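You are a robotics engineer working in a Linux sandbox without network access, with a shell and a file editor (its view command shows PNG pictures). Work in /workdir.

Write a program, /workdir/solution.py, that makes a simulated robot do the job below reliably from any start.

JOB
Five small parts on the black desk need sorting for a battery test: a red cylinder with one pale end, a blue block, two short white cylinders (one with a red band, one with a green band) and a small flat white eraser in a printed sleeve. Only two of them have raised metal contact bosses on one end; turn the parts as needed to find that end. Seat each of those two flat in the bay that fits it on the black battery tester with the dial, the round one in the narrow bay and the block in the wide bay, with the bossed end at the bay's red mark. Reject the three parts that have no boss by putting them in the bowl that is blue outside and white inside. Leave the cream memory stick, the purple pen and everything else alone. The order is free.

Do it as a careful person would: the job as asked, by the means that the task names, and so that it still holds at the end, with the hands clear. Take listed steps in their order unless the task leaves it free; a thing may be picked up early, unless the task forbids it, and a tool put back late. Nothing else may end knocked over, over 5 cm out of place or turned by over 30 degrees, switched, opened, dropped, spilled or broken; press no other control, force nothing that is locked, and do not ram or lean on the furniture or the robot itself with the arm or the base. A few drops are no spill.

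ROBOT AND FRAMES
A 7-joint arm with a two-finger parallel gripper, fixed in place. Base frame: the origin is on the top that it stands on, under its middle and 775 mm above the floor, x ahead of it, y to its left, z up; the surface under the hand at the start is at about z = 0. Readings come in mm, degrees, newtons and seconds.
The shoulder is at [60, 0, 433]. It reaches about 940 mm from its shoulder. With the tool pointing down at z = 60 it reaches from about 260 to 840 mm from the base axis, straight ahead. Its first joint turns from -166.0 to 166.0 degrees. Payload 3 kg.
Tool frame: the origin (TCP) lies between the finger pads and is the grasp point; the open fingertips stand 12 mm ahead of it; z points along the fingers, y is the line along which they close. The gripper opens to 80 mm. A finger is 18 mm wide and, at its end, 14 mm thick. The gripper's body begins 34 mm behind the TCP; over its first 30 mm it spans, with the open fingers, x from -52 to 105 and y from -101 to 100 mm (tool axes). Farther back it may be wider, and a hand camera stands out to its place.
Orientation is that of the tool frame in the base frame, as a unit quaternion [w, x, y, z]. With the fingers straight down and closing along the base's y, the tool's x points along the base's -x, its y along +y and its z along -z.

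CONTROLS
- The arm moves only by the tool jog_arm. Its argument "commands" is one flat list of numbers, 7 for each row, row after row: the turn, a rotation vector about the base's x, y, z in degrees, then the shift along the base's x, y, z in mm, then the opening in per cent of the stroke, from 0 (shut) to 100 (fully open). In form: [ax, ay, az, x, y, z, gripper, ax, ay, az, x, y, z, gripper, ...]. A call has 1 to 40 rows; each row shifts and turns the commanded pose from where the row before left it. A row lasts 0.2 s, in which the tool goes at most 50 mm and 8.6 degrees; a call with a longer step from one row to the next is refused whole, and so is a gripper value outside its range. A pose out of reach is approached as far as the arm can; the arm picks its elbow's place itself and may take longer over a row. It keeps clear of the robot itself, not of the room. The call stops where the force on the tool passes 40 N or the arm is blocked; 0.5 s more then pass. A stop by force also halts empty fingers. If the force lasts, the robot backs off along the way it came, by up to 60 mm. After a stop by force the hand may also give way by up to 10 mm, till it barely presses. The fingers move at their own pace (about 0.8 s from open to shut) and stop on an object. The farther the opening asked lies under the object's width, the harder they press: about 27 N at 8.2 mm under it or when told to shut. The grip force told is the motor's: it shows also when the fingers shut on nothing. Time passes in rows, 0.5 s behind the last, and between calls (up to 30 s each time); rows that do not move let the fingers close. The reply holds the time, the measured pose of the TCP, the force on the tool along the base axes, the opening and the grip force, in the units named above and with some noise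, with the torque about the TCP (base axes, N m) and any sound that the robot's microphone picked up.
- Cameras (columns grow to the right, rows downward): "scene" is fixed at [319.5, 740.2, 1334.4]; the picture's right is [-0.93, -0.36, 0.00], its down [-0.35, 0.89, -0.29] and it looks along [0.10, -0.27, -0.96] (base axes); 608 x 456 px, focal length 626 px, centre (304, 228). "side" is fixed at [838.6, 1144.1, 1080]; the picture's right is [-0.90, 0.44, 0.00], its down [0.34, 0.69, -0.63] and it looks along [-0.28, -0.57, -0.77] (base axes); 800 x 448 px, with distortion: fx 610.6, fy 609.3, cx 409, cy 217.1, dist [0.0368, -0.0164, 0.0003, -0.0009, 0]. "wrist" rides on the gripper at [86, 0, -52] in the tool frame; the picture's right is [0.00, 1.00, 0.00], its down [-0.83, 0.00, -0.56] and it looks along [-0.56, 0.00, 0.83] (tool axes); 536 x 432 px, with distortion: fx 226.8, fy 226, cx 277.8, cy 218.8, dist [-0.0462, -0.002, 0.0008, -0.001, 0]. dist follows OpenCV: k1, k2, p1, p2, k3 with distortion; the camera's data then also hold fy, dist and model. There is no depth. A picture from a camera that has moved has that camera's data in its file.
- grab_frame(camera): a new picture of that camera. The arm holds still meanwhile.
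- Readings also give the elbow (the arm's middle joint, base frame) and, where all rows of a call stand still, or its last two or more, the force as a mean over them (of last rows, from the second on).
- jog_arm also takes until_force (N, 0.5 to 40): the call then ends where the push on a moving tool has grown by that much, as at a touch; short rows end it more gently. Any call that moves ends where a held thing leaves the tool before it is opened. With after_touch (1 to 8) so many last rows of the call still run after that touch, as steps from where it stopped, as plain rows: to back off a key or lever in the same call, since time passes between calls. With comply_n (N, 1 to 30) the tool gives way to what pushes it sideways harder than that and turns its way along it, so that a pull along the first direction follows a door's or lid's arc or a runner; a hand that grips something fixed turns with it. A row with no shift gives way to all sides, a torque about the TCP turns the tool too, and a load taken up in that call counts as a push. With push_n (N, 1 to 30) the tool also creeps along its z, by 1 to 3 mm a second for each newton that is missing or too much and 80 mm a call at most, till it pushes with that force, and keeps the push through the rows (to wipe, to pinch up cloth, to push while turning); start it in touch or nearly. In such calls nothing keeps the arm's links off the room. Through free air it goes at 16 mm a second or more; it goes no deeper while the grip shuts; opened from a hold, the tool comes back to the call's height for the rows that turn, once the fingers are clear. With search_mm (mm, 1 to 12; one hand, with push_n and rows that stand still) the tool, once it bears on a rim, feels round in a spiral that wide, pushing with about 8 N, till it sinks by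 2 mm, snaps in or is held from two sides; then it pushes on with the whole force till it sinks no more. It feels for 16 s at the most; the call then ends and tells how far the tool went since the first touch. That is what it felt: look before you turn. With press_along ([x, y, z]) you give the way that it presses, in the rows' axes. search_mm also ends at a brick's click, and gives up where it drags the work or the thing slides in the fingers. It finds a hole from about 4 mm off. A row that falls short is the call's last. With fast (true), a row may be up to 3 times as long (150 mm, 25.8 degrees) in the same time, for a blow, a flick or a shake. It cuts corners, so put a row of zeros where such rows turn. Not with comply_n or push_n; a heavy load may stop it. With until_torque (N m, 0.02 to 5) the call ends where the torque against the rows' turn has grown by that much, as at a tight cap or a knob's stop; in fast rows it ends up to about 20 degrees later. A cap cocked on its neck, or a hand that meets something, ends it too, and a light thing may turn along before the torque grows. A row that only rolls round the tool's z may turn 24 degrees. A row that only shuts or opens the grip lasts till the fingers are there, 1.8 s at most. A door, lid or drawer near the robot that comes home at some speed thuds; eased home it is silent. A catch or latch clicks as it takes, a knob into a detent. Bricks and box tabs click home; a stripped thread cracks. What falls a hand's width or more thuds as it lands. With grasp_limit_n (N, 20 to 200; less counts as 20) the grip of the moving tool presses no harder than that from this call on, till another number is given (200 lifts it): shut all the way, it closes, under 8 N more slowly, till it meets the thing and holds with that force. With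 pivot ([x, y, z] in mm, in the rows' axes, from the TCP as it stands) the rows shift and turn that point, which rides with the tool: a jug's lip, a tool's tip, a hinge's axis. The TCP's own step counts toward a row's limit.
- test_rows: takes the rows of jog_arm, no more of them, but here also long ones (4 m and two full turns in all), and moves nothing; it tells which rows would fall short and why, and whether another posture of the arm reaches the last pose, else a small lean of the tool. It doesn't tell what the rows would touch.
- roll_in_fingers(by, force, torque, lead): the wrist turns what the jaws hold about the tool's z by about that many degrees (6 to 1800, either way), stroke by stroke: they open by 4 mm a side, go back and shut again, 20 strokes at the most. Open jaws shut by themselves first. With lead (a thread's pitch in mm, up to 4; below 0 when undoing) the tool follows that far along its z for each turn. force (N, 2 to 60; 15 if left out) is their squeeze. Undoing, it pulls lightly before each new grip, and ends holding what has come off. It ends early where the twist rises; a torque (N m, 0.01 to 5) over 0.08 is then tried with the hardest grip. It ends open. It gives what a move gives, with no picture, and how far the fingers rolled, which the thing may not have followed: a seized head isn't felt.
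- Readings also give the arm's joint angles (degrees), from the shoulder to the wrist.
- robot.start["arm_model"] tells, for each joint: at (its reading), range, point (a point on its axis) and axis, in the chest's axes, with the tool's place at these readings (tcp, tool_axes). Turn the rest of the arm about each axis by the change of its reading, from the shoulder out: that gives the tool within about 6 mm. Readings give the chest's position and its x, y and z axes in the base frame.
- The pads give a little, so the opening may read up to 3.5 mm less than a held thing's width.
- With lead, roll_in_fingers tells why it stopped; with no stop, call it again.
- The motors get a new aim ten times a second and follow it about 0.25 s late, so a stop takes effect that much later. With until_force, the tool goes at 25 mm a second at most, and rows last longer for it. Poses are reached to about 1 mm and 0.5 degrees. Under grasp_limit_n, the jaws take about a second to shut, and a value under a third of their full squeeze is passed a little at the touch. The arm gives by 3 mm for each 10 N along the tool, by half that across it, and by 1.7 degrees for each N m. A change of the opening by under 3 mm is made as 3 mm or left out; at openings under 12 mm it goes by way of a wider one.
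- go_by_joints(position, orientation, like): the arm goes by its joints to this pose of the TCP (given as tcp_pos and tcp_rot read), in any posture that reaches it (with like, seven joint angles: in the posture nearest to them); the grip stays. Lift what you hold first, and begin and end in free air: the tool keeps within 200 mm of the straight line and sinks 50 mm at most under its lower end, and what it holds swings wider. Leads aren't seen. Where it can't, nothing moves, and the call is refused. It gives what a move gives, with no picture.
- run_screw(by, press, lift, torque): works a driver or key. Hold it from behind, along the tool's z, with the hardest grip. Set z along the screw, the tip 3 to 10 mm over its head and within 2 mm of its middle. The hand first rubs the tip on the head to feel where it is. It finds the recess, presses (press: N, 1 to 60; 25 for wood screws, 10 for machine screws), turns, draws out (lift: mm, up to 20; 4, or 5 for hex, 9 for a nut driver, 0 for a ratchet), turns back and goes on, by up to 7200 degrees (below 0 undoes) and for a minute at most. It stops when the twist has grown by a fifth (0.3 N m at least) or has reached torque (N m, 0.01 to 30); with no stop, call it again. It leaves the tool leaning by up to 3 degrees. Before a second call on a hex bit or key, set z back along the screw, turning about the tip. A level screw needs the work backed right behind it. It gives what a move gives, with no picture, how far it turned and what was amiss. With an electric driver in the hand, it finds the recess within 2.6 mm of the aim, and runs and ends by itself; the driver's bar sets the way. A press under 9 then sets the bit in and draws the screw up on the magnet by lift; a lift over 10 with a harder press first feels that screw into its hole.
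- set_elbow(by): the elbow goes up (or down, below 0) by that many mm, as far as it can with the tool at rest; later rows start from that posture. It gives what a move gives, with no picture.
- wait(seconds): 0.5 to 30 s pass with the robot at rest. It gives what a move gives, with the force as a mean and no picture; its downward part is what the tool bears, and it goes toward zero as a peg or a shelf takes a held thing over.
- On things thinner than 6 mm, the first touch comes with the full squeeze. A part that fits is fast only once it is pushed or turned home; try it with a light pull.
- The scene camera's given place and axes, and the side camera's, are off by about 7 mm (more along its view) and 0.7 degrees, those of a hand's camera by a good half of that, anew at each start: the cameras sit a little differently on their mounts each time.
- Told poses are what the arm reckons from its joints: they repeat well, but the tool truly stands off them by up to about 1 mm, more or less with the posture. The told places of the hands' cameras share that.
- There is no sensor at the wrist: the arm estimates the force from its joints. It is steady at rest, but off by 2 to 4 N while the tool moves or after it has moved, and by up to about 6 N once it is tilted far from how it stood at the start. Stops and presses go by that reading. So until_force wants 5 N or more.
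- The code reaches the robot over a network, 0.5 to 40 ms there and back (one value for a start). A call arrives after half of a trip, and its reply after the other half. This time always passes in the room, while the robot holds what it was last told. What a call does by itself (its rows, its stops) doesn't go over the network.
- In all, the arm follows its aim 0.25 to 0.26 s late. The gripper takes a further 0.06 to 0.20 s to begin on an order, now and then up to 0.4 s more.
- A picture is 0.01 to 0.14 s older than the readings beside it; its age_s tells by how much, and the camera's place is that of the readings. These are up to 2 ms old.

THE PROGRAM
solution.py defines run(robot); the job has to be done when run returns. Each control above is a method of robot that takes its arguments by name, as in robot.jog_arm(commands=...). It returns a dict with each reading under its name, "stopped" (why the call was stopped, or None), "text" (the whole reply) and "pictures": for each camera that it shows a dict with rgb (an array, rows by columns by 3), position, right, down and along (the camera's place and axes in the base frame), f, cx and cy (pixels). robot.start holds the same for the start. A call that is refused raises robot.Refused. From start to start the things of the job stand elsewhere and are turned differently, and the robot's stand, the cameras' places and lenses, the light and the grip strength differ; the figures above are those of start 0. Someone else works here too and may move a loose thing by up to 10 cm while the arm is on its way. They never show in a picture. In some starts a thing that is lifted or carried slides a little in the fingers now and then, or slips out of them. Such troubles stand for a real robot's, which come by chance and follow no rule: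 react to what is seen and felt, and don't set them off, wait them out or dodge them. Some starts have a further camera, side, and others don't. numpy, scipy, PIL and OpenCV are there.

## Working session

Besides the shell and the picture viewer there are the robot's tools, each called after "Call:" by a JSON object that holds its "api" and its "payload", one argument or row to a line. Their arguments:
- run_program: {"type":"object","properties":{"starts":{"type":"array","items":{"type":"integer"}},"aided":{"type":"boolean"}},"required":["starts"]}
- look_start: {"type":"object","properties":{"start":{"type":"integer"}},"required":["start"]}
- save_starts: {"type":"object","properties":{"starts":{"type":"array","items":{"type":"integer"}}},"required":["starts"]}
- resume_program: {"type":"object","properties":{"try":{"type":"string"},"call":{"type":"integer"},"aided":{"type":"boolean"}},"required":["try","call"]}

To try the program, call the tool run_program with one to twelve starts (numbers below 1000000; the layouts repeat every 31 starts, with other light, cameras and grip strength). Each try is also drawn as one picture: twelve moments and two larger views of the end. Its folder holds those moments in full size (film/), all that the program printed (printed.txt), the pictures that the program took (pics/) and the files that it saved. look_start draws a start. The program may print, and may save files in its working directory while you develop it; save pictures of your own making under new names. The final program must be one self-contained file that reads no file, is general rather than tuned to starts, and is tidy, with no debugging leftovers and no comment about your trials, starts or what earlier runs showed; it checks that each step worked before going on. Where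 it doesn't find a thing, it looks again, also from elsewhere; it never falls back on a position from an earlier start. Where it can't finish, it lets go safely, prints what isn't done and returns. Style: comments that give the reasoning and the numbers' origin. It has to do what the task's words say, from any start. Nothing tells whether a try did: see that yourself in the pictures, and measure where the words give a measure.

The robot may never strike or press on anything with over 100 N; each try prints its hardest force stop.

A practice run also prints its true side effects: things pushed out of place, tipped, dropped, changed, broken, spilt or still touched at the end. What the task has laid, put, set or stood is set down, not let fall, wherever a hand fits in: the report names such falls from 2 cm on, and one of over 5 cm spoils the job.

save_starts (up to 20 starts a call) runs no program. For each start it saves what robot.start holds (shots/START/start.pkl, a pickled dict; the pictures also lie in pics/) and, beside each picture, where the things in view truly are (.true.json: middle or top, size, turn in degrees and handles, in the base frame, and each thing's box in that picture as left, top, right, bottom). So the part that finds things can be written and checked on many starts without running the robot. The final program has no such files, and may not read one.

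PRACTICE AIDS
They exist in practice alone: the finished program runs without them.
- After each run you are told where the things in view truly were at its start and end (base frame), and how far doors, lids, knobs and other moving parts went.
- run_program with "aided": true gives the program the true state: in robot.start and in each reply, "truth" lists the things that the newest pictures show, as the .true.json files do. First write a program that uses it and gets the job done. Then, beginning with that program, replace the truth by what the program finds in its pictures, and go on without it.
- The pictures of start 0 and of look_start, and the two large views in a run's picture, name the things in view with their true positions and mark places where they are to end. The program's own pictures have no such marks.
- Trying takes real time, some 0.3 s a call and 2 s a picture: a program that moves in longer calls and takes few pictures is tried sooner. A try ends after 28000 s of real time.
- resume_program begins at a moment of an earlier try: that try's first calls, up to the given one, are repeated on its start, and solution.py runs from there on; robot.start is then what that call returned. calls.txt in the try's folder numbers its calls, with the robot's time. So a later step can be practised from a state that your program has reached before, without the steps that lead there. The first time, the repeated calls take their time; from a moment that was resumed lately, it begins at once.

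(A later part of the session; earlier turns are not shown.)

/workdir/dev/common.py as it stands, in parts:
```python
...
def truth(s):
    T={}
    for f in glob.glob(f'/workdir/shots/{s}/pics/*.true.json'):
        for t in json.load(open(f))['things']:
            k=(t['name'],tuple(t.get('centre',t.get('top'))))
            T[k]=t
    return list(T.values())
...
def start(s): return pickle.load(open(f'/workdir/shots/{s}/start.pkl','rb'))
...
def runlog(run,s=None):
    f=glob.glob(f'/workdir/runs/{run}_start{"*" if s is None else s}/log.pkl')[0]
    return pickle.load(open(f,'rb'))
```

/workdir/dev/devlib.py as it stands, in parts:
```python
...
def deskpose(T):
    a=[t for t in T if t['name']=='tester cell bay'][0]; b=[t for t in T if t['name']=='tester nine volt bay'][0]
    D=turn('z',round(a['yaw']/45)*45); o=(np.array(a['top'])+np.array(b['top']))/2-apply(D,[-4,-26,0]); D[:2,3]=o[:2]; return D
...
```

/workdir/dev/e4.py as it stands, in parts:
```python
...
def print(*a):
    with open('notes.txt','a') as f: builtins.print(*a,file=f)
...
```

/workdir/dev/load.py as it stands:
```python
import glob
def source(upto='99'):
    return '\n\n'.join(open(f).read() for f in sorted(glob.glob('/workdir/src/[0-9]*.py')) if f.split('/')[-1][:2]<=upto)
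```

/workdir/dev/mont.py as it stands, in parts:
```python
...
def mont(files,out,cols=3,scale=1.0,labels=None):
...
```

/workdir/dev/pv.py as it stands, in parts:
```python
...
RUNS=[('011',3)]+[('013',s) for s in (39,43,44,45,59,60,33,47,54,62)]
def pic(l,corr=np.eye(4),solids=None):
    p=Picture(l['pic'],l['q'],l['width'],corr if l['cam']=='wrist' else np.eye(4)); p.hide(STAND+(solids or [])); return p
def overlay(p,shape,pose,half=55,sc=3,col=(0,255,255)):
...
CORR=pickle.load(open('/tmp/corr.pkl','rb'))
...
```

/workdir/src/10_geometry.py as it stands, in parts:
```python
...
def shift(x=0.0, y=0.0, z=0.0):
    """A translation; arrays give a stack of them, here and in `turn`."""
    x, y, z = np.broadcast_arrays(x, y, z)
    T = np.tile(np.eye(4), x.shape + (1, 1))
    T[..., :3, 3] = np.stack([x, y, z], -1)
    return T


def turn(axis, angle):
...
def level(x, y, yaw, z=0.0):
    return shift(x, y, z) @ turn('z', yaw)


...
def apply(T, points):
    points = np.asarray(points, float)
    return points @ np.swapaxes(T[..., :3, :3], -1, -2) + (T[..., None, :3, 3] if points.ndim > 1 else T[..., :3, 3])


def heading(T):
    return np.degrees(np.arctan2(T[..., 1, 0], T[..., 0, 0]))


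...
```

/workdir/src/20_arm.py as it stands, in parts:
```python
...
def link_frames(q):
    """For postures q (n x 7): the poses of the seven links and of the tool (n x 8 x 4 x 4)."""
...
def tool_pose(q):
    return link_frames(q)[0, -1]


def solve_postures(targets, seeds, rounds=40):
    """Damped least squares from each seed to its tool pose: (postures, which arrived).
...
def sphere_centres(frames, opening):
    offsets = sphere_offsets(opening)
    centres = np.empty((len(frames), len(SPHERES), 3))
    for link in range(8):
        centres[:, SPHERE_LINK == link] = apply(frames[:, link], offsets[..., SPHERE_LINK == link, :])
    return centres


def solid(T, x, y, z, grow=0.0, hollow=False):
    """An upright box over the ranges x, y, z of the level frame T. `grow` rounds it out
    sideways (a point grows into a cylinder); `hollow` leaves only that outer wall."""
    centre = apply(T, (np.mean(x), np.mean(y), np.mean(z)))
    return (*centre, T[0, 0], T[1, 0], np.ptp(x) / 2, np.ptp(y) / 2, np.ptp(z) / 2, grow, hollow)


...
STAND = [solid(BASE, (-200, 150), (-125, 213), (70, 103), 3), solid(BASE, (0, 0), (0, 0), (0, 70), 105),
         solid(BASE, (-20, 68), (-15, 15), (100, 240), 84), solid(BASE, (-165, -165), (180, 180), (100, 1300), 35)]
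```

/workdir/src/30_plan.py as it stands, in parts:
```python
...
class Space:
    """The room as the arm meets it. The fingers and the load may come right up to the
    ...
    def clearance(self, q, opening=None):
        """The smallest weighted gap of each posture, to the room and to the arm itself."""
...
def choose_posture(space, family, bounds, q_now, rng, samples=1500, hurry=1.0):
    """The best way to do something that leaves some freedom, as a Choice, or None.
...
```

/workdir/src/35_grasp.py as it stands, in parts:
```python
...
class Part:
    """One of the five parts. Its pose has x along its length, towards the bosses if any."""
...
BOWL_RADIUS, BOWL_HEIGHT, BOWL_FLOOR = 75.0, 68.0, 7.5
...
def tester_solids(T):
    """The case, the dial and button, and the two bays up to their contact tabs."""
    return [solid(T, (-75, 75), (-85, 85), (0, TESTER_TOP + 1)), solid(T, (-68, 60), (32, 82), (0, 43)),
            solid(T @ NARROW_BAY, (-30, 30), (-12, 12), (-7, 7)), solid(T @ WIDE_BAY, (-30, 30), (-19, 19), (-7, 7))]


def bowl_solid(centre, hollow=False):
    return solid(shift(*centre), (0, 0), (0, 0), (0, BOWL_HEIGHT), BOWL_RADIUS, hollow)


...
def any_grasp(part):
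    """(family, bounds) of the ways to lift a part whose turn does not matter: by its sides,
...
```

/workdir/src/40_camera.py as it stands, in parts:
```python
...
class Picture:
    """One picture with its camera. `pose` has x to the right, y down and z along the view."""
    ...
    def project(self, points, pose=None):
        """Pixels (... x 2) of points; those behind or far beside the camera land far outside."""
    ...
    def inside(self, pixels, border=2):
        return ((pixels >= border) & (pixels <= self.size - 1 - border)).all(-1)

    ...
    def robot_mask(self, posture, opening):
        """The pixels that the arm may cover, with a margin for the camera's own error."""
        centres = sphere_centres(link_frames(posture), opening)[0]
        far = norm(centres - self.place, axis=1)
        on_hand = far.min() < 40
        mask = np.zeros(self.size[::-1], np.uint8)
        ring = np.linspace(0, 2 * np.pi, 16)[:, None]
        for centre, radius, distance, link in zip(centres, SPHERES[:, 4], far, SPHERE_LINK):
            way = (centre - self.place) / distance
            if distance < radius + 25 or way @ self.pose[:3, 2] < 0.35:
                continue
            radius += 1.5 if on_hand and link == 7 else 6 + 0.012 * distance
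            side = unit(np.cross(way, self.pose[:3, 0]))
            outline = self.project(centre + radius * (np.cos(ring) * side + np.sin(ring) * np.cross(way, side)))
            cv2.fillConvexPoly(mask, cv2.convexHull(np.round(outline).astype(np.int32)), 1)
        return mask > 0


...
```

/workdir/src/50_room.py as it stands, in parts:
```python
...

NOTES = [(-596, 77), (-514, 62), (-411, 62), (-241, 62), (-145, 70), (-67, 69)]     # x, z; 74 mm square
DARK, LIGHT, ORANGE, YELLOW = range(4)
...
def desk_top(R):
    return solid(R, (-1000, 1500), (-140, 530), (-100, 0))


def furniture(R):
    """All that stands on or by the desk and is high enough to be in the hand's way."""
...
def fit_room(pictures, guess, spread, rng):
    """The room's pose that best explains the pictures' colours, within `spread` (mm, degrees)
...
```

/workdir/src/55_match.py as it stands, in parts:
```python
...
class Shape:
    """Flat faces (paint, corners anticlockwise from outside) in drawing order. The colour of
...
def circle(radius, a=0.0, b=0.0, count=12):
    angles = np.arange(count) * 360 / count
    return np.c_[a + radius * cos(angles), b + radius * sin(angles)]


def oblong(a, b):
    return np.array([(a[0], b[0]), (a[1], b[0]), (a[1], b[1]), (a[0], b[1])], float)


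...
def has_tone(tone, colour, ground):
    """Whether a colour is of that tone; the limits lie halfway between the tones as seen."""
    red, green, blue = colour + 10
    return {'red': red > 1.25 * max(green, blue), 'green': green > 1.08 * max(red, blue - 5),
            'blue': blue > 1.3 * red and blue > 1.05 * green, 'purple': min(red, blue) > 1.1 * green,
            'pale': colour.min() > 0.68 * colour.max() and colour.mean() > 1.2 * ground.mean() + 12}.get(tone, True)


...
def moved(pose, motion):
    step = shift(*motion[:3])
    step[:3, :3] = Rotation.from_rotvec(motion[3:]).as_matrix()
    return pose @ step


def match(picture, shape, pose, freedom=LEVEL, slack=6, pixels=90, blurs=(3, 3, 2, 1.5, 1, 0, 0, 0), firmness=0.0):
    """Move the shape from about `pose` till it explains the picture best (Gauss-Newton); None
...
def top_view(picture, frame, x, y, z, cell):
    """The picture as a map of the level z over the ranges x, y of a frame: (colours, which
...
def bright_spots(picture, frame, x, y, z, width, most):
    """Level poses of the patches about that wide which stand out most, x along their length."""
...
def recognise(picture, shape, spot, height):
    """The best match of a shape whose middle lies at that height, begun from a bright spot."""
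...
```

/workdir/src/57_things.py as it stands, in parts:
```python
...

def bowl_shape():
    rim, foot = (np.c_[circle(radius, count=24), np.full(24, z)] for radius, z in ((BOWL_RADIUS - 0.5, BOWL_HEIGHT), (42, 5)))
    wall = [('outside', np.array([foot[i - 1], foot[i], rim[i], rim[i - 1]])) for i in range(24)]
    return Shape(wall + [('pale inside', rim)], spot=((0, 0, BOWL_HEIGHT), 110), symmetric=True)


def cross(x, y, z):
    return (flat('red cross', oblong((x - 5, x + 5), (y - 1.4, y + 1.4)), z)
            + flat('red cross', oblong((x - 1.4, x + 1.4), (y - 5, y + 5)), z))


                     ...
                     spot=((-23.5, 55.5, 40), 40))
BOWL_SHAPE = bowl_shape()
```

View /tmp/a.png

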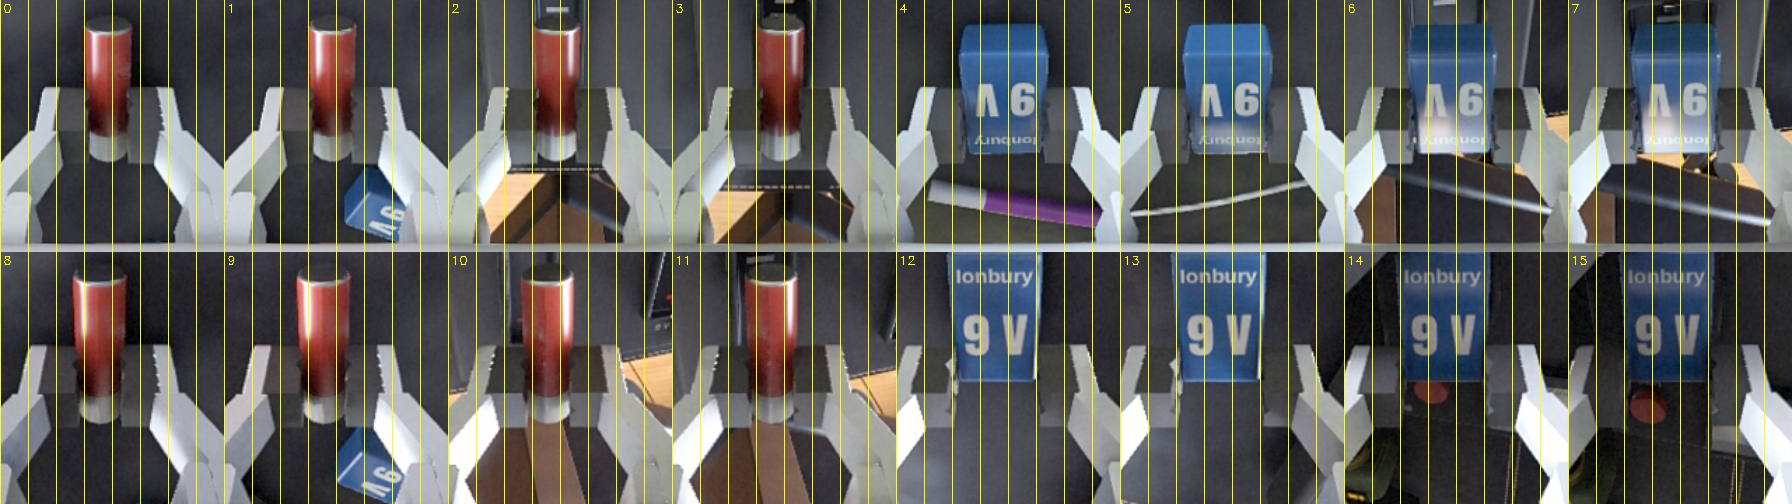

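```bash
cd /workdir/dev; cat > t_ba2.py <<'E'
from pv import *
obs,cams=pickle.load(open('/tmp/obs.pkl','rb'))
obs=[o for o in obs if o[4]>.6 and o[2]<8 and o[0] not in (33,47,54)]
S=sorted({o[0] for o in obs}); P={}; TOOLS={}; FK={}
for run,s in RUNS:
    for i,l in enumerate(runlog(run,s)['log']): TOOLS[s,i]=l['tool']; FK[s,i]=tool_pose(l['q'])
for k,d in cams.items(): P[k]=Picture.__new__(Picture); P[k].__dict__=d
MM=[inv(TOOLS[k])@P[k].told for k in P]; mount=np.eye(4); mount[:3,3]=[86,0,-52]; mount[:3,:3]=Rotation.from_matrix(np.array(MM)[:,:3,:3]).mean().as_matrix()
print(np.mean(MM,0),np.std(MM,0)[:3,3])
for s in S: print(s,np.mean([m for m,k in zip(MM,P) if k[0]==s],0)[:3,3],end=' ')
print(np.std([(inv(TOOLS[k])@FK[k])[:3,3] for k in P],0))
M=np.array([at for _,at in MARKS],float)
for kk in (1,.5,0,-.5,-1):
    tot=[]
    for s in S:
        O=[o for o in obs if o[0]==s]; pose={}
        for o in O:
            A=TOOLS[s,o[1]]@mount; B=o[6].copy(); B[:3,3]=A[:3,3]+kk*(B[:3,3]-A[:3,3]); pose[o[1]]=B
        def res(x,show=False):
            C=moved(np.eye(4),x[:6]*[1,1,1,.01,.01,.01]); T=level(*x[6:9])
            r=np.array([(P[s,i].project(apply(D@T,M[k]),pose[i]@C)-uv)*g for _,i,k,uv,q,g,told,D,_ in O])
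            return r if show else np.r_[r.ravel()/.4,x[:3]/4,x[3:6]/.7]
        x=least_squares(res,np.zeros(9),loss='soft_l1').x; tot.append([np.mean(np.minimum(norm(res(x,True),axis=1),1.5)),norm(x[6:8]),x[2]])
    print(kk,np.array(tot).T[0].mean().round(3),*np.array(tot).T)
E
python3 t_ba2.py
```

```text
[[ -0.    -0.83  -0.56  86.42]
 [  1.    -0.    -0.     0.01]
 [ -0.    -0.56   0.83 -51.78]
 [  0.     0.     0.     1.  ]] [0.58 0.54 0.19]
3 [ 86.58   0.05 -51.88] 39 [ 86.42  -0.   -51.92] 43 [ 86.5   -0.12 -51.77] 44 [ 86.28   0.11 -51.77] 45 [ 86.51  -0.03 -51.67] 59 [ 86.44  -0.13 -51.71] 60 [ 86.3    0.14 -51.74] 62 [ 86.51   0.02 -51.63] [0.25 0.31 0.24]
1 0.293 [0.2  0.27 0.24 0.26 0.2  0.3  0.43 0.44] [0.55 0.85 0.86 1.05 1.44 0.96 1.13 2.47] [ 3.68 -0.71  6.76 -0.48 -6.32  0.93 -6.91 -6.89]
0.5 0.29 [0.23 0.26 0.22 0.24 0.2  0.3  0.43 0.42] [0.3  0.57 0.63 0.73 1.2  0.5  0.72 1.91] [ 3.63 -0.88  6.74 -0.55 -6.31  0.9  -7.05 -6.76]
0 0.307 [0.28 0.27 0.25 0.24 0.22 0.3  0.45 0.43] [0.38 0.28 0.65 0.42 0.99 0.04 0.37 1.38] [ 3.57 -1.06  6.71 -0.61 -6.3   0.87 -7.18 -6.63]
-0.5 0.34 [0.34 0.29 0.32 0.26 0.27 0.31 0.48 0.46] [0.68 0.02 0.9  0.21 0.87 0.42 0.32 0.92] [ 3.5  -1.24  6.68 -0.69 -6.29  0.85 -7.31 -6.47]
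-1 0.382 [0.41 0.31 0.4  0.28 0.32 0.32 0.52 0.5 ] [1.02 0.28 1.25 0.35 0.87 0.87 0.64 0.6 ] [ 3.43 -1.44  6.65 -0.78 -6.28  0.83 -7.43 -6.32]
```

```bash
cd /workdir/dev; cat > t_bowl.py <<'E'
from pv import *
ims=[];labs=[]
for run,s in RUNS[:7]:
    G=runlog(run,s); D=deskpose(G['start']['truth']); F=furniture(D); o=[]
    B=[t for t in G['start']['truth']+G['log'][0]['truth'] if t['name']=='cereal bowl'][0]['centre']
    for l in G['log']:
        if not l['tag'].startswith(('survey','scene','over bowl','end bowl')): continue
        p=pic(l,CORR[s],F)
        if l['tag'].startswith('over'): ms=[match(p,BOWL_SHAPE,shift(B[0]+10,B[1]-10),SLIDE,slack=20)]
        else:
            ms=[recognise(p,BOWL_SHAPE,sp,0) for sp in bright_spots(p,D,(-700,350),(-200,500),68,110,6)]
        ms=sorted([m for m in ms if m and m.tones and m.seen>.3],key=lambda m:-m.quality-m.overlap)
        o.append(l['tag'][:4]+' '+';'.join(f"{(m.pose[:2,3]-B[:2]).round()} q{m.quality:.2f} o{m.overlap:.2f} s{m.seen:.1f}" for m in ms[:2]))
        if ms and s in (3,45,59) : ims.append(overlay(p,BOWL_SHAPE,ms[0].pose,200 if l['tag'][0] in 'oe' else 100,.6 if l['tag'][0] in 'oe' else 1.2)); labs.append(str(ms[0].colours.get('outside',np.zeros(3)).round()))
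    print(s,*o,sep='|')
mont(ims,'/tmp/a.png',7,1,labs)
E
python3 t_bowl.py
cat > t_room2.py <<'E'
from pv import *
rng=np.random.default_rng(0)
for run,s in RUNS:
    G=runlog(run,s); D=deskpose(G['start']['truth']); o=[]
    for tags in (('survey',),('survey','cal'),('close eraser',),('survey','cal','close')):
        P=[pic(l,CORR[s]) for l in G['log'] if l['tag'].startswith(tags)]
        if not P: continue
        R,sc=fit_room(P,D@level(8,-6,1),(20,3),rng); E=inv(D)@R
        o.append(f"{(apply(E,[-3,250,0])-[-3,250,0])[:2].round(1)} {heading(E):.1f}")
    print(s,*o,sep=' | ')
E
python3 t_room2.py
```

```text
3|surv |scen |over [-1.  1.] q0.89 o0.93 s0.9|over [-1.  1.] q0.83 o0.81 s0.8|over [-1.  0.] q0.84 o0.90 s0.8|end  
39|surv [ 0. -1.] q0.95 o0.99 s1.0|scen |over [-0. -1.] q0.91 o0.97 s0.9|over [ 0. -1.] q0.83 o0.85 s0.9|over [ 0. -1.] q0.92 o0.96 s0.9|scen |over [-1. -1.] q0.84 o0.91 s0.9|end  
43|surv [ 9. 27.] q0.25 o0.68 s1.0|scen |over [-0. -1.] q0.88 o0.95 s0.9|over [ 0. -1.] q0.84 o0.90 s0.9|end  
44|surv |scen |over [-0. -1.] q0.89 o0.94 s0.9|over [-0. -1.] q0.82 o0.85 s0.8|over [-1. -1.] q0.87 o0.93 s0.8|end  
45|surv |scen |over [ 15. -13.] q0.78 o0.70 s0.8|over [ 12. -12.] q0.77 o0.66 s0.7|over [ 15. -14.] q0.69 o0.71 s0.7|end  
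59|surv |scen |over [-1. -1.] q0.83 o0.94 s0.9|over [-1. -2.] q0.79 o0.89 s0.8|over [ 0. -1.] q0.80 o0.61 s0.9|end  
60|surv |scen |over [ 10. -12.] q0.77 o0.63 s0.8|over [ 13. -11.] q0.76 o0.72 s0.7|over [ 16. -15.] q0.68 o0.69 s0.7
3 | [1.8 2.9] 0.7 | [-2.7  7.9] 0.6 | [ 0.2 -5.9] 0.0 | [-7.8  5.8] 0.0
39 | [ 1.3 -0.6] 0.2 | [0.9 6.7] 0.3 | [ 0.4 -3.6] -0.1 | [1.2 8.1] 0.5
43 | [0.4 3. ] 0.2 | [-0.4 -5.2] -0.7 | [12.1 -0.5] 2.8 | [0.2 8.4] 0.3
44 | [2.2 5.5] 0.7 | [2.  8.2] 0.6 | [-27.2  -2.5] 0.5 | [-1.6  9.5] 0.9
45 | [ 2.1 -0.3] 0.0 | [2.4 4.6] 0.5 | [ 2.5 -3.7] 0.7 | [ 2.4 -4.4] -0.3
59 | [2.3 1.3] 0.0 | [4.7 7.2] 0.8 | [ 9.1 -2.9] 0.3 | [7.2 7.2] 0.3
60 | [ 0.5 -0.1] -0.2 | [9.  6.9] 0.3 | [1.5 1. ] 0.6 | [-0.1  6.8] 0.5
33 | [1.1 0.4] 0.1 | [ 0.5 -0.1] 0.1 | [1.8 0.5] 0.4
47 | [-2.8  0.2] -0.0 | [-1.   1.5] 0.4 | [0.1 1.6] 0.5
54 | [2.3 0.9] -0.3 | [2.1 1.8] -0.1 | [-1.3  1.4] -0.2
62 | [-1.8  7.5] 0.7 | [1.5 9.2] 1.2 | [-1.7  7. ] 0.4
```

View /tmp/a.png

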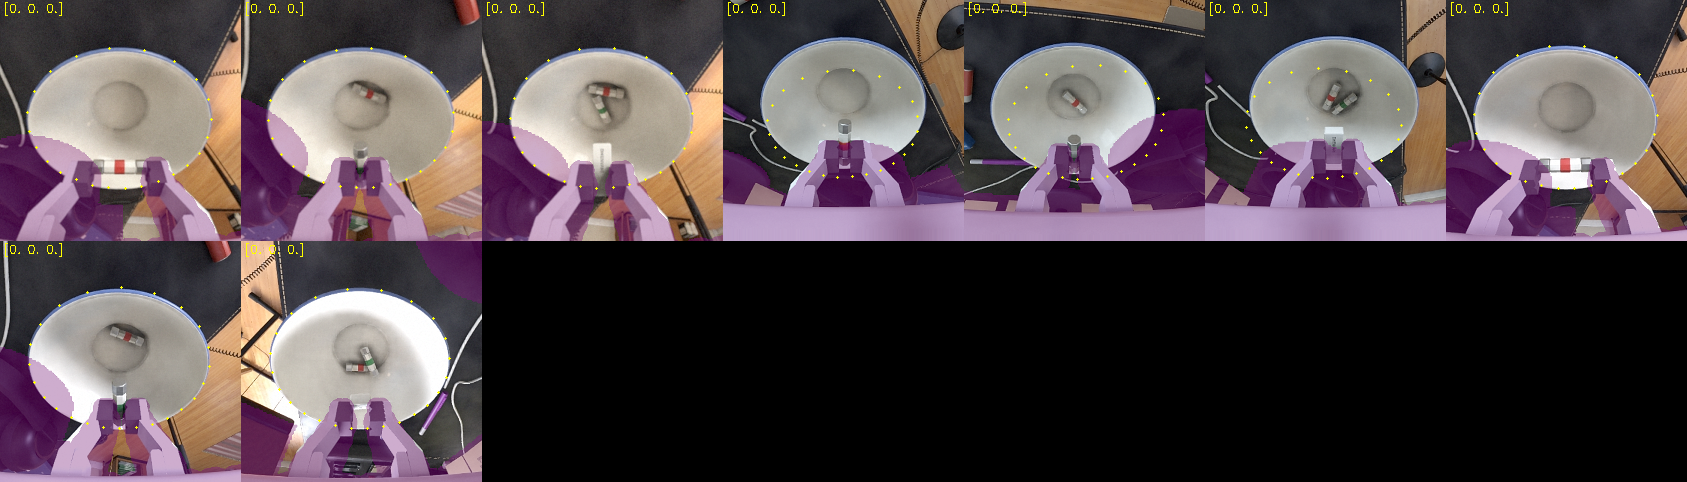

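```bash
cd /workdir/src; python3 - <<'E'
s=open('57_things.py').read()
a=s.index('def bowl_shape'); b=s.index("def cross")
s=s[:a]+s[b:]
s=s.replace("BOWL_SHAPE = bowl_shape()\n",'''NOTES_SHAPE = Shape([(f'yellow note {i}', apply(shift(x, 240, z) @ turn('x', 90), np.c_[oblong((-37, 37), (-37, 37)), np.zeros(4)]))
                     for i, (x, z) in enumerate(NOTES[3:])])


def find_bowl(picture, room):
    """The bowl's middle, as the place with most of a bright-to-dark rim round it, or None."""
    cell, pad = 2.5, 33
    colours, shown, places = top_view(picture, room, (-800, 450), (-230, 600), BOWL_HEIGHT, cell)
    white = np.sqrt(cv2.GaussianBlur(colours.min(-1), (0, 0), 0.6))
    rows, columns = white.shape

    def at(image, offset):
        u, v = np.round(offset / cell).astype(int) + pad
        return image[v:v + rows - 2 * pad, u:u + columns - 2 * pad]

    votes, count = 0, 0
    for way in circle(1, count=48):
        inner, outer = way * (BOWL_RADIUS - 7), way * (BOWL_RADIUS + 3)
        both = at(shown, inner) & at(shown, outer)
        votes, count = votes + both * np.clip((at(white, inner) - at(white, outer)) / 2.5, -1, 1), count + both
    score = cv2.GaussianBlur(votes / np.maximum(count, 28), (0, 0), 1.0)
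    best = np.unravel_index(np.argmax(score), score.shape)
    return places[pad:, pad:][best] * [1, 1, 0] if score[best] > 0.55 else None
''')
open('57_things.py','w').write(s)
s=open('55_match.py').read()
s=s.replace("'purple': min(red, blue) > 1.1 * green,","'purple': min(red, blue) > 1.1 * green,\n            'yellow': min(red, green) > 1.15 * blue,")
open('55_match.py','w').write(s)
E
cd ../dev; cat > t_bowl.py <<'E'
from pv import *
import re
src=load.source('60').replace("return places[pad:, pad:][best] * [1, 1, 0] if score[best] > 0.55 else None","return places[pad:, pad:][best], score[best]"); exec(src)
for run,s in RUNS[:7]:
    G=runlog(run,s); D=deskpose(G['start']['truth']); F=furniture(D); o=[]; other=[]
    B=[t for t in G['start']['truth']+G['log'][0]['truth'] if t['name']=='cereal bowl'][0]['centre']
    for l in G['log']:
        p=pic(l,CORR[s],F); t0=time.time(); c,q=find_bowl(p,D)
        if l['tag'].startswith(('survey','scene','over bowl','end bowl')): o.append(l['tag'][:4]+f" {(c[:2]-B[:2]).round()} {q:.2f}")
        elif norm(c[:2]-B[:2])>8: other.append(q)
    print(s,*o,'false %.2f'%max(other),sep='|')
print(time.time()-t0)
E
python3 t_bowl.py
cat > t_room2.py <<'E'
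from pv import *
ims=[]
for run,s in RUNS:
    G=runlog(run,s); D=deskpose(G['start']['truth']); o=[]
    for l in G['log']:
        if l['cam']!='wrist' or l['held']: continue
        p=pic(l,CORR[s]); R=D@level(8,-6,1)
        if p.inside(p.project(apply(R,NOTES_SHAPE.corners))).mean()<.6 or apply(inv(D),p.place)[1]>200: continue
        m=match(p,NOTES_SHAPE,R,slack=20,pixels=130,blurs=(4,4,3,3,2,2,1,1,0,0))
        if not m: continue
        E=inv(D)@m.pose
        o.append(f"{l['tag'][:7]} {(apply(E,[-3,250,0])-[-3,250,0])[:2].round(1)} {heading(E):.1f} q{m.quality:.2f} s{m.seen:.1f}")
        if len(ims)<12: ims.append(overlay(p,NOTES_SHAPE,m.pose,130,1.2,(0,0,255)))
    print(s,*o,sep=' | ')
mont(ims,'/tmp/a.png',6,1)
E
python3 t_room2.py
```

```text
3|surv [-3. -0.] 0.94|scen [ 122. -104.] 0.40|over [-2.  2.] 0.86|over [-3. -0.] 0.71|over [-3. -0.] 0.79|end  [-2. -2.] 0.80|false 0.58
39|surv [-2. -2.] 0.95|scen [20. -5.] 0.74|over [-2. -2.] 0.91|over [-2. -2.] 0.82|over [-2. -2.] 0.94|scen [ 16. -12.] 0.38|over [-3. -0.] 0.85|end  [-2. -2.] 0.91|false 0.51
43|surv [ 0. -0.] 0.96|scen [-9.  5.] 0.86|over [-2. -2.] 0.87|over [-2. -2.] 0.86|end  [-3. -0.] 0.87|false 0.39
44|surv [-2. -2.] 0.94|scen [-7.  3.] 0.82|over [-2. -2.] 0.88|over [-2. -2.] 0.77|over [-2. -2.] 0.92|end  [ 0. -4.] 0.94|false 0.54
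45|surv [-2. -0.] 0.94|scen [  25. -150.] 0.48|over [-2. -0.] 0.96|over [-2.  2.] 0.96|over [-2.  2.] 0.94|end  [-2.  2.] 0.88|false 0.45
59|surv [-3. -4.] 0.92|scen [0. 3.] 0.94|over [-2. -2.] 0.89|over [-3. -0.] 0.84|over [ 4. -0.] 0.58|end  [-2. -2.] 0.89|false 0.53
60|surv [-2. -0.] 0.91|scen [-8.  5.] 0.96|over [-2.  2.] 0.89|over [-2. -0.] 0.95|over [-2.  2.] 0.93|false 0.45
0.03153371810913086
3 | survey [ 0.2 -3.5] -0.3 q0.96 s1.0 | close n [ -1.9 -14.3] -3.4 q0.93 s0.5
39 | survey [ 0.6 -1.5] -0.3 q0.96 s1.0 | end tes [-0.3  0.2] -0.1 q0.97 s0.6
43 | survey [ 0.2 -2.3] -0.6 q0.96 s1.0
44 | survey [ 1.2 -2. ] -0.6 q0.97 s0.9
45 | survey [ 1.8 -2.9] -0.4 q0.96 s1.0 | close f [ -0.2 -32.8] -9.8 q0.93 s0.3
59 | survey [ 2.2 -3. ] -0.8 q0.93 s0.8 | dropped [ 1.9 -7.7] -2.2 q0.97 s0.4 | end tes [ 1.2 -8.5] -2.3 q0.97 s0.3 | end bow [ 1.4 -4.7] -1.1 q0.97 s0.5
60 | survey [ 1.4 -2.3] -0.3 q0.95 s1.0 | dropped [ 1.8 -8.6] -3.1 q0.97 s0.2 | close e [ 2.3 -4.5] -0.9 q0.94 s0.7 | hover e [1.6 0.1] 0.4 q0.93 s0.8 | seated  [-0.5 -9.6] -2.2 q0.97 s0.2 | close n [-0.5 -4.7] -0.8 q0.98 s0.8
33 | survey [ 0.9 -2.1] -0.3 q0.95 s1.0
47 | survey [-0.1 -1.7] -0.3 q0.95 s1.0
54 | survey [ 1.7 -2.9] -0.7 q0.95 s1.0
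62 | survey [ 0.3 -1.7] -1.0 q0.97 s0.8
```

View /tmp/a.png

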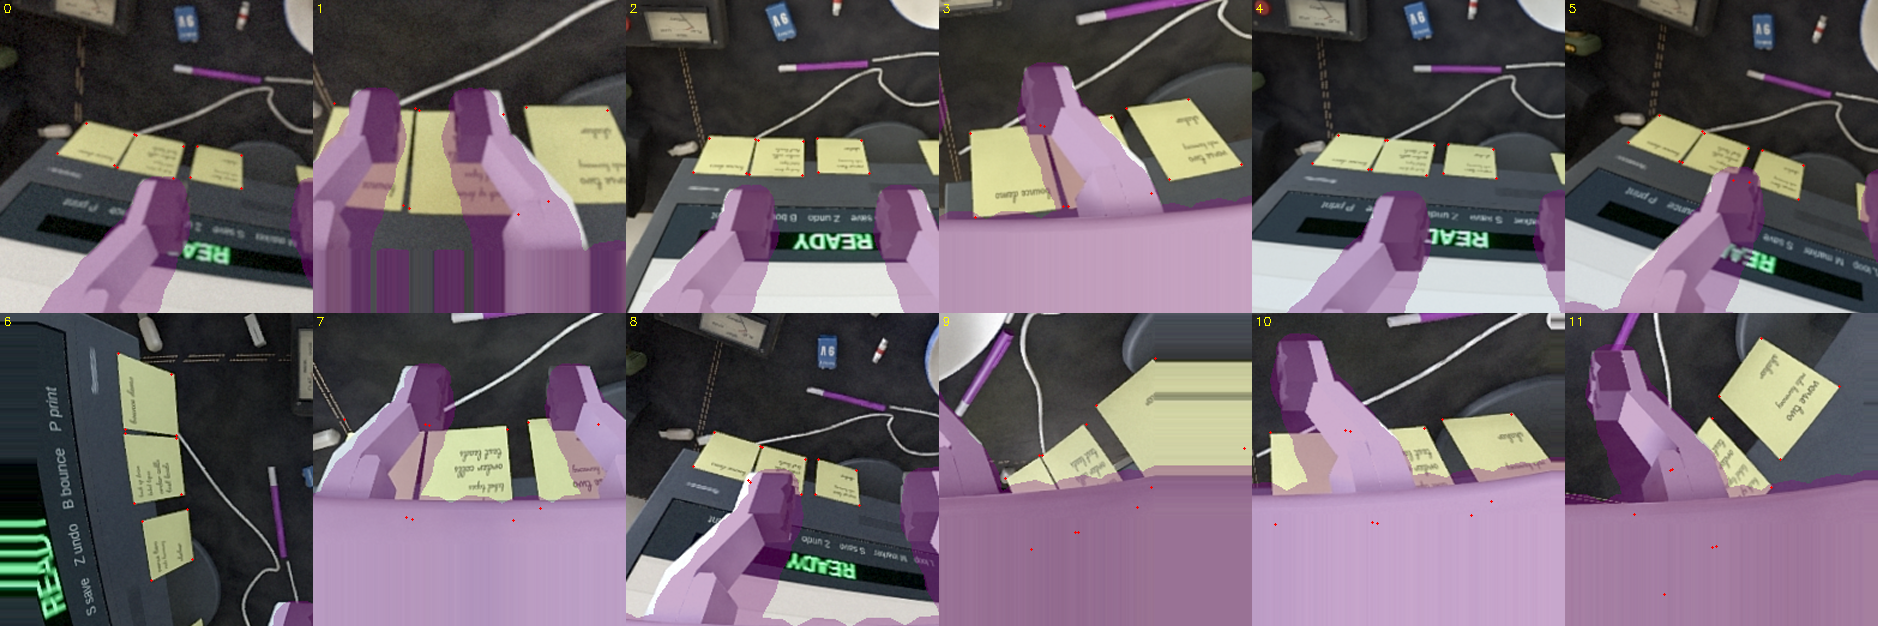

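```bash
cd /workdir/dev; cat > t1.py <<'E'
from pv import *
one=Shape([('yellow note',np.c_[oblong((-37,37),(-37,37)),np.zeros(4)])])
R=[[] for _ in NOTES]
for run,s in RUNS[:7]:
    G=runlog(run,s); D=deskpose(G['start']['truth'])
    for l in G['log']:
        if l['cam']!='wrist': continue
        p=pic(l,CORR[s])
        if apply(inv(D),p.place)[1]>200: continue
        for i,(x,z) in enumerate(NOTES):
            X=D@shift(x,239.5,z)@turn('x',90); m=match(p,one,X)
            if m and m.seen>.9 and m.quality>.6: E=inv(X)@m.pose; R[i].append([E[0,3],E[1,3],heading(E),m.quality])
for r in R: print(len(r),np.median(r,0) if r else '',np.std(r,0) if r else '')
N={}
for s in range(31):
    T=truth(s); D=deskpose(T)
    for t in T:
        if t['name']=='sticky note': c=apply(inv(D),t['centre']); N.setdefault(int(np.argmin([abs(c[0]-x) for x,_ in NOTES])),[]).append([*c,*t['foot_top_z']])
for i in sorted(N): print(i,np.mean(N[i],0))
E
python3 t1.py
```

```text
5 [-1.6   0.77  0.28  0.91] [2.53 1.61 0.21 0.02]
4 [-0.61 -0.42 -1.65  0.92] [0.89 1.47 0.28 0.01]
5 [-0.27 -0.37 -1.74  0.98] [0.58 0.57 0.07 0.01]
11 [ 0.58  0.41 -0.11  0.98] [0.98 0.9  0.22 0.01]
6 [-0.07 -0.39  1.05  0.91] [0.56 0.83 0.82 0.02]
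11 [ 1.78  0.31 -0.44  0.93] [0.79 0.9  0.53 0.02]
0 [-596.  239.   77.   38.  116.]
1 [-514.  239.   62.   25.   99.]
2 [-411.41  239.14   62.     24.    100.  ]
3 [-240.9  239.8   62.    25.    99. ]
4 [-145.25  239.37   70.     32.    108.  ]
5 [-66.3  239.24  69.    31.   107.  ]
```

```bash
cd /workdir/src; python3 - <<'E'
s=open('57_things.py').read()
s=s.replace("shift(x, 240, z) @ turn('x', 90)","shift(x, 239.4, z) @ turn('x', 90)").replace("enumerate(NOTES[3:])","enumerate(NOTES)").replace("score[best] > 0.55 else None","score[best] > least else None").replace("def find_bowl(picture, room):","def find_bowl(picture, room, least=0.65):")
open('57_things.py','w').write(s)
s=open('50_room.py').read()
s=s.replace("(-67, 69)]","(-66, 69)]"); open('50_room.py','w').write(s)
s=open('40_camera.py').read()
s=s.replace("centres = sphere_centres(link_frames(posture), opening)[0]","centres = sphere_centres(link_frames(posture), opening + 3)[0]     # the fingers' corners stand out")
s=s.replace("radius += 1.5 if on_hand","radius += 3 if on_hand")
open('40_camera.py','w').write(s)
E
cd ../dev; sed -i 's/mean()<.6/mean()<.5/; s/pixels=130/pixels=200/' t_room2.py; python3 t_room2.py
cat > t1.py <<'E'
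from pv import *
for s in range(31):
    st=start(s); D=deskpose(truth(s)); q=np.array(st['joint angles']); sp=Space(furniture(D)+STAND+[desk_top(D)],80); T=tool_pose(q); o=[]; x=q[None]
    c0=sp.clearance(q)[0]
    if c0>=40: continue
    for dz in range(0,300,25):
        x,ok=solve_postures(shift(z=dz)@T,x); o.append(int(sp.clearance(x)[0]) if ok[0] else None)
    print(s,apply(inv(D),T[:3,3]).round(),heading(inv(D)@T).round(),apply(inv(D),[0,0,0]).round(),o)
E
python3 t1.py
```

```text
3 | survey [-0.3 -2.3] 0.1 q0.96 s0.9 | close n [-0.7 -0.9] 0.2 q0.98 s0.2
39 | survey [-0.1 -1.6] -0.2 q0.97 s1.0 | end tes [-0.5 -2. ] -0.8 q0.97 s0.3
43 | survey [-0.4 -0.9] -0.1 q0.96 s1.0 | hover n [0.2 0. ] 0.1 q0.98 s0.3
44 | survey [ 0.9 -0.4] -0.1 q0.97 s0.6
45 | survey [ 1.3 -1.6] -0.2 q0.96 s0.8 | close f [  1.7 -10.8] -1.2 q0.97 s0.3 | dropped [ 3.  -2.3] 0.0 q0.95 s0.0
59 | survey [ 2.  -1.4] -0.3 q0.95 s0.6 | cal3 [14.4 -4. ] -0.3 q0.76 s0.1
60 | survey [ 0.8 -1.1] -0.1 q0.95 s0.9 | dropped [ 2.4 -3.4] -1.8 q0.98 s0.1 | close n [-0.2 -1.7] -0.2 q0.98 s0.4
33 | survey [ 0.6 -0.9] -0.1 q0.95 s1.0
47 | survey [-0.7 -0.7] -0.0 q0.95 s1.0
54 | survey [ 1.2 -1.1] -0.3 q0.95 s1.0
62 | survey [-0.3  0.2] -0.4 q0.96 s0.9
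1 [ 175. -128.  498.] 44.0 [280. -20.   0.] [28, 28, 28, 28, 28, 29, 30, 33, 36, 40, 40, 40]
2 [ 175. -128.  497.] 44.0 [280. -20.   0.] [28, 28, 28, 28, 28, 29, 31, 33, 36, 40, 40, 40]
8 [-135.  356.  387.] -45.0 [280. -20.   0.] [-1, 8, 8, 13, 32, 40, 40, 40, 40, 40, 40, 40]
10 [ 175. -129.  497.] 44.0 [280. -20.   0.] [29, 28, 28, 28, 29, 30, 31, 33, 36, 40, 40, 40]
11 [ -1. 164. 379.] -45.0 [280. -20.   0.] [-2, -4, -5, -6, -7, -7, -7, -6, -5, -3, 0, 3]
15 [ 175. -129.  497.] 44.0 [280. -20.   0.] [29, 28, 28, 28, 29, 30, 31, 33, 36, 40, 40, 40]
16 [ 175. -129.  497.] 44.0 [280. -20.   0.] [29, 28, 28, 28, 29, 30, 31, 33, 36, 40, 40, 40]
17 [ 176. -128.  497.] 44.0 [280. -20.   0.] [29, 29, 28, 28, 29, 29, 31, 33, 36, 40, 40, 40]
20 [-235.  411.  388.] -45.0 [280. -20.   0.] [29, 29, 29, 29, 29, 29, 29, 29, 29, 29, 29, 29]
21 [ 175. -129.  497.] 44.0 [280. -20.   0.] [29, 28, 28, 28, 29, 30, 31, 33, 36, 40, 40, 40]
22 [ 175. -128.  498.] 44.0 [280. -20.   0.] [29, 28, 28, 28, 29, 30, 31, 33, 36, 40, 40, 40]
23 [ 175. -129.  497.] 44.0 [280. -20.   0.] [29, 28, 28, 28, 29, 30, 31, 33, 36, 40, 40, 40]
24 [  -5. -264.  290.] -45.0 [280. -20.   0.] [29, 23, 18, 15, 12, 10, 9, 8, 8, 8, 8, 9]
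25 [ 175. -128.  498.] 44.0 [280. -20.   0.] [29, 29, 28, 28, 29, 29, 31, 33, 36, 40, 40, 40]
27 [ 175. -128.  497.] 44.0 [280. -20.   0.] [29, 28, 28, 28, 29, 29, 31, 33, 36, 40, 40, 40]
```

```bash
cd /workdir/dev; cat > t1.py <<'E'
from pv import *
rng=np.random.default_rng(0)
for s in range(int(sys.argv[1]),31,2):
    T=truth(s); D=deskpose(T); e=[t for t in T if t['name']=='eraser']
    if not e: print(s,'no eraser seen'); continue
    e=e[0]; p=Part('eraser',(37,13,7),False); p.pose=level(*e['centre'][:2],e['yaw'],3.5); E=inv(D)@p.pose
    sp=Space(furniture(D)+STAND+tester_solids(D)+[bowl_solid(apply(D,[-330,-40,0])),solid(D@level(33,287,20),(-27,27),(-9,9),(0,14))],0,supports=[desk_top(D)])
    c=choose_posture(sp,*any_grasp(p),np.array(start(s)['joint angles']),rng,3000,0.3)
    print(s,E[:2,3].round(),heading(E).round(),e['centre'][2],'gap',round(c.gap),c.x.round(1))
E
export OMP_NUM_THREADS=1; (python3 t1.py 0 & python3 t1.py 1; wait) | sort -n
```

```text
0 [ 26. 221.] 36.0 4.0 gap 15 [-125.9  -17.8   -0.     0.8    5.8]
1 [-26. 165.] 38.0 4.0 gap 25 [-157.4   -3.1    1.2   -0.6    6. ]
2 [  6. 225.] 51.0 4.0 gap 4 [34.2 17.3  2.3  0.7  5.3]
3 [-91. 332.] 18.0 4.0 gap 24 [-161.9   40.9    1.1   -0.4    6.4]
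4 [-183.  342.] 163.0 4.0 gap 18 [40.  48.5  0.8 -0.4  6. ]
5 [-92. 327.] 69.0 4.0 gap 23 [147.8  43.7  -0.2   1.    6.9]
6 [-183.  339.] 105.0 4.0 gap 17 [99.2 48.9  0.8 -0.5  5.2]
7 [ -7. 344.] -36.0 4.0 gap 23 [-82.5  23.8   1.8   0.8   6.6]
8 [-145.  388.] 136.0 4.0 gap 25 [50.  37.9  0.8  0.2  6.2]
9 [-128.  185.] 60.0 4.0 gap 27 [-173.4  -12.1    0.    -0.8    6.7]
10 [-47. 125.] 107.0 4.0 gap 26 [-180.    -2.4    0.2   -0.2    6.9]
11 [ 45. 138.] 105.0 4.0 gap 25 [-27.9   4.8  -2.5  -1.    6.8]
12 [-17. 286.] 139.0 4.0 gap 4 [173.3  48.3  -3.6   0.9   5.3]
13 [-161.  400.] 114.0 4.0 gap 24 [82.7 36.2 -5.5 -1.   5.5]
14 [ 30. 140.] 23.0 4.0 gap 25 [29.5  2.5 -1.  -0.5  6.6]
15 [-114.  -54.] -165.0 4.0 gap 39 [-180.     3.5    0.    -0.     7. ]
16 [ 48. 198.] 52.0 4.0 gap 24 [140.2   3.2  -2.8   0.3   6.4]
17 [-224.  199.] 129.0 4.0 gap 26 [160.1 -23.    1.1  -0.4   6.7]
18 [-162.  308.] -157.0 4.0 gap 5 [14.1 50.   2.7 -0.2  5.1]
19 [-70. 319.] 72.0 4.0 gap 25 [147.2  41.4   1.1   1.    6.6]
20 [-119.  316.] 36.0 4.0 gap 17 [179.9  48.8   0.5   0.8   6.6]
21 [-326.   76.] 60.0 4.0 gap 26 [176.6  14.4   0.1   0.1   7. ]
22 [-295.   83.] -110.0 4.0 gap 25 [-180.   -10.6    0.    -0.1    7. ]
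23 [-44. 202.] -110.0 4.0 gap 21 [173.8  44.2   1.5   1.    5.9]
24 [-97. -27.] -80.0 4.0 gap 30 [90.1 11.3  0.3 -0.2  7. ]
25 [-46. 175.] -145.0 4.0 gap 25 [30.1 -4.6 -2.1  0.6  6.3]
26 [-170.  374.] -126.0 4.0 gap 25 [-32.4  42.1  -2.7  -0.5   6.1]
27 [-85. 139.] -76.0 4.0 gap 38 [-0.3  1.6  0.  -0.   6.8]
28 [-19. 282.] 31.0 4.0 gap 8 [ 20.2 -33.   -5.8  -0.2   4.3]
29 [-56. 197.] 115.0 4.0 gap 23 [ 9.3 42.4 -1.  -0.8  6.6]
30 [-184.  350.] -123.0 4.0 gap 19 [-36.7  48.   -0.6  -0.7   5.2]
```

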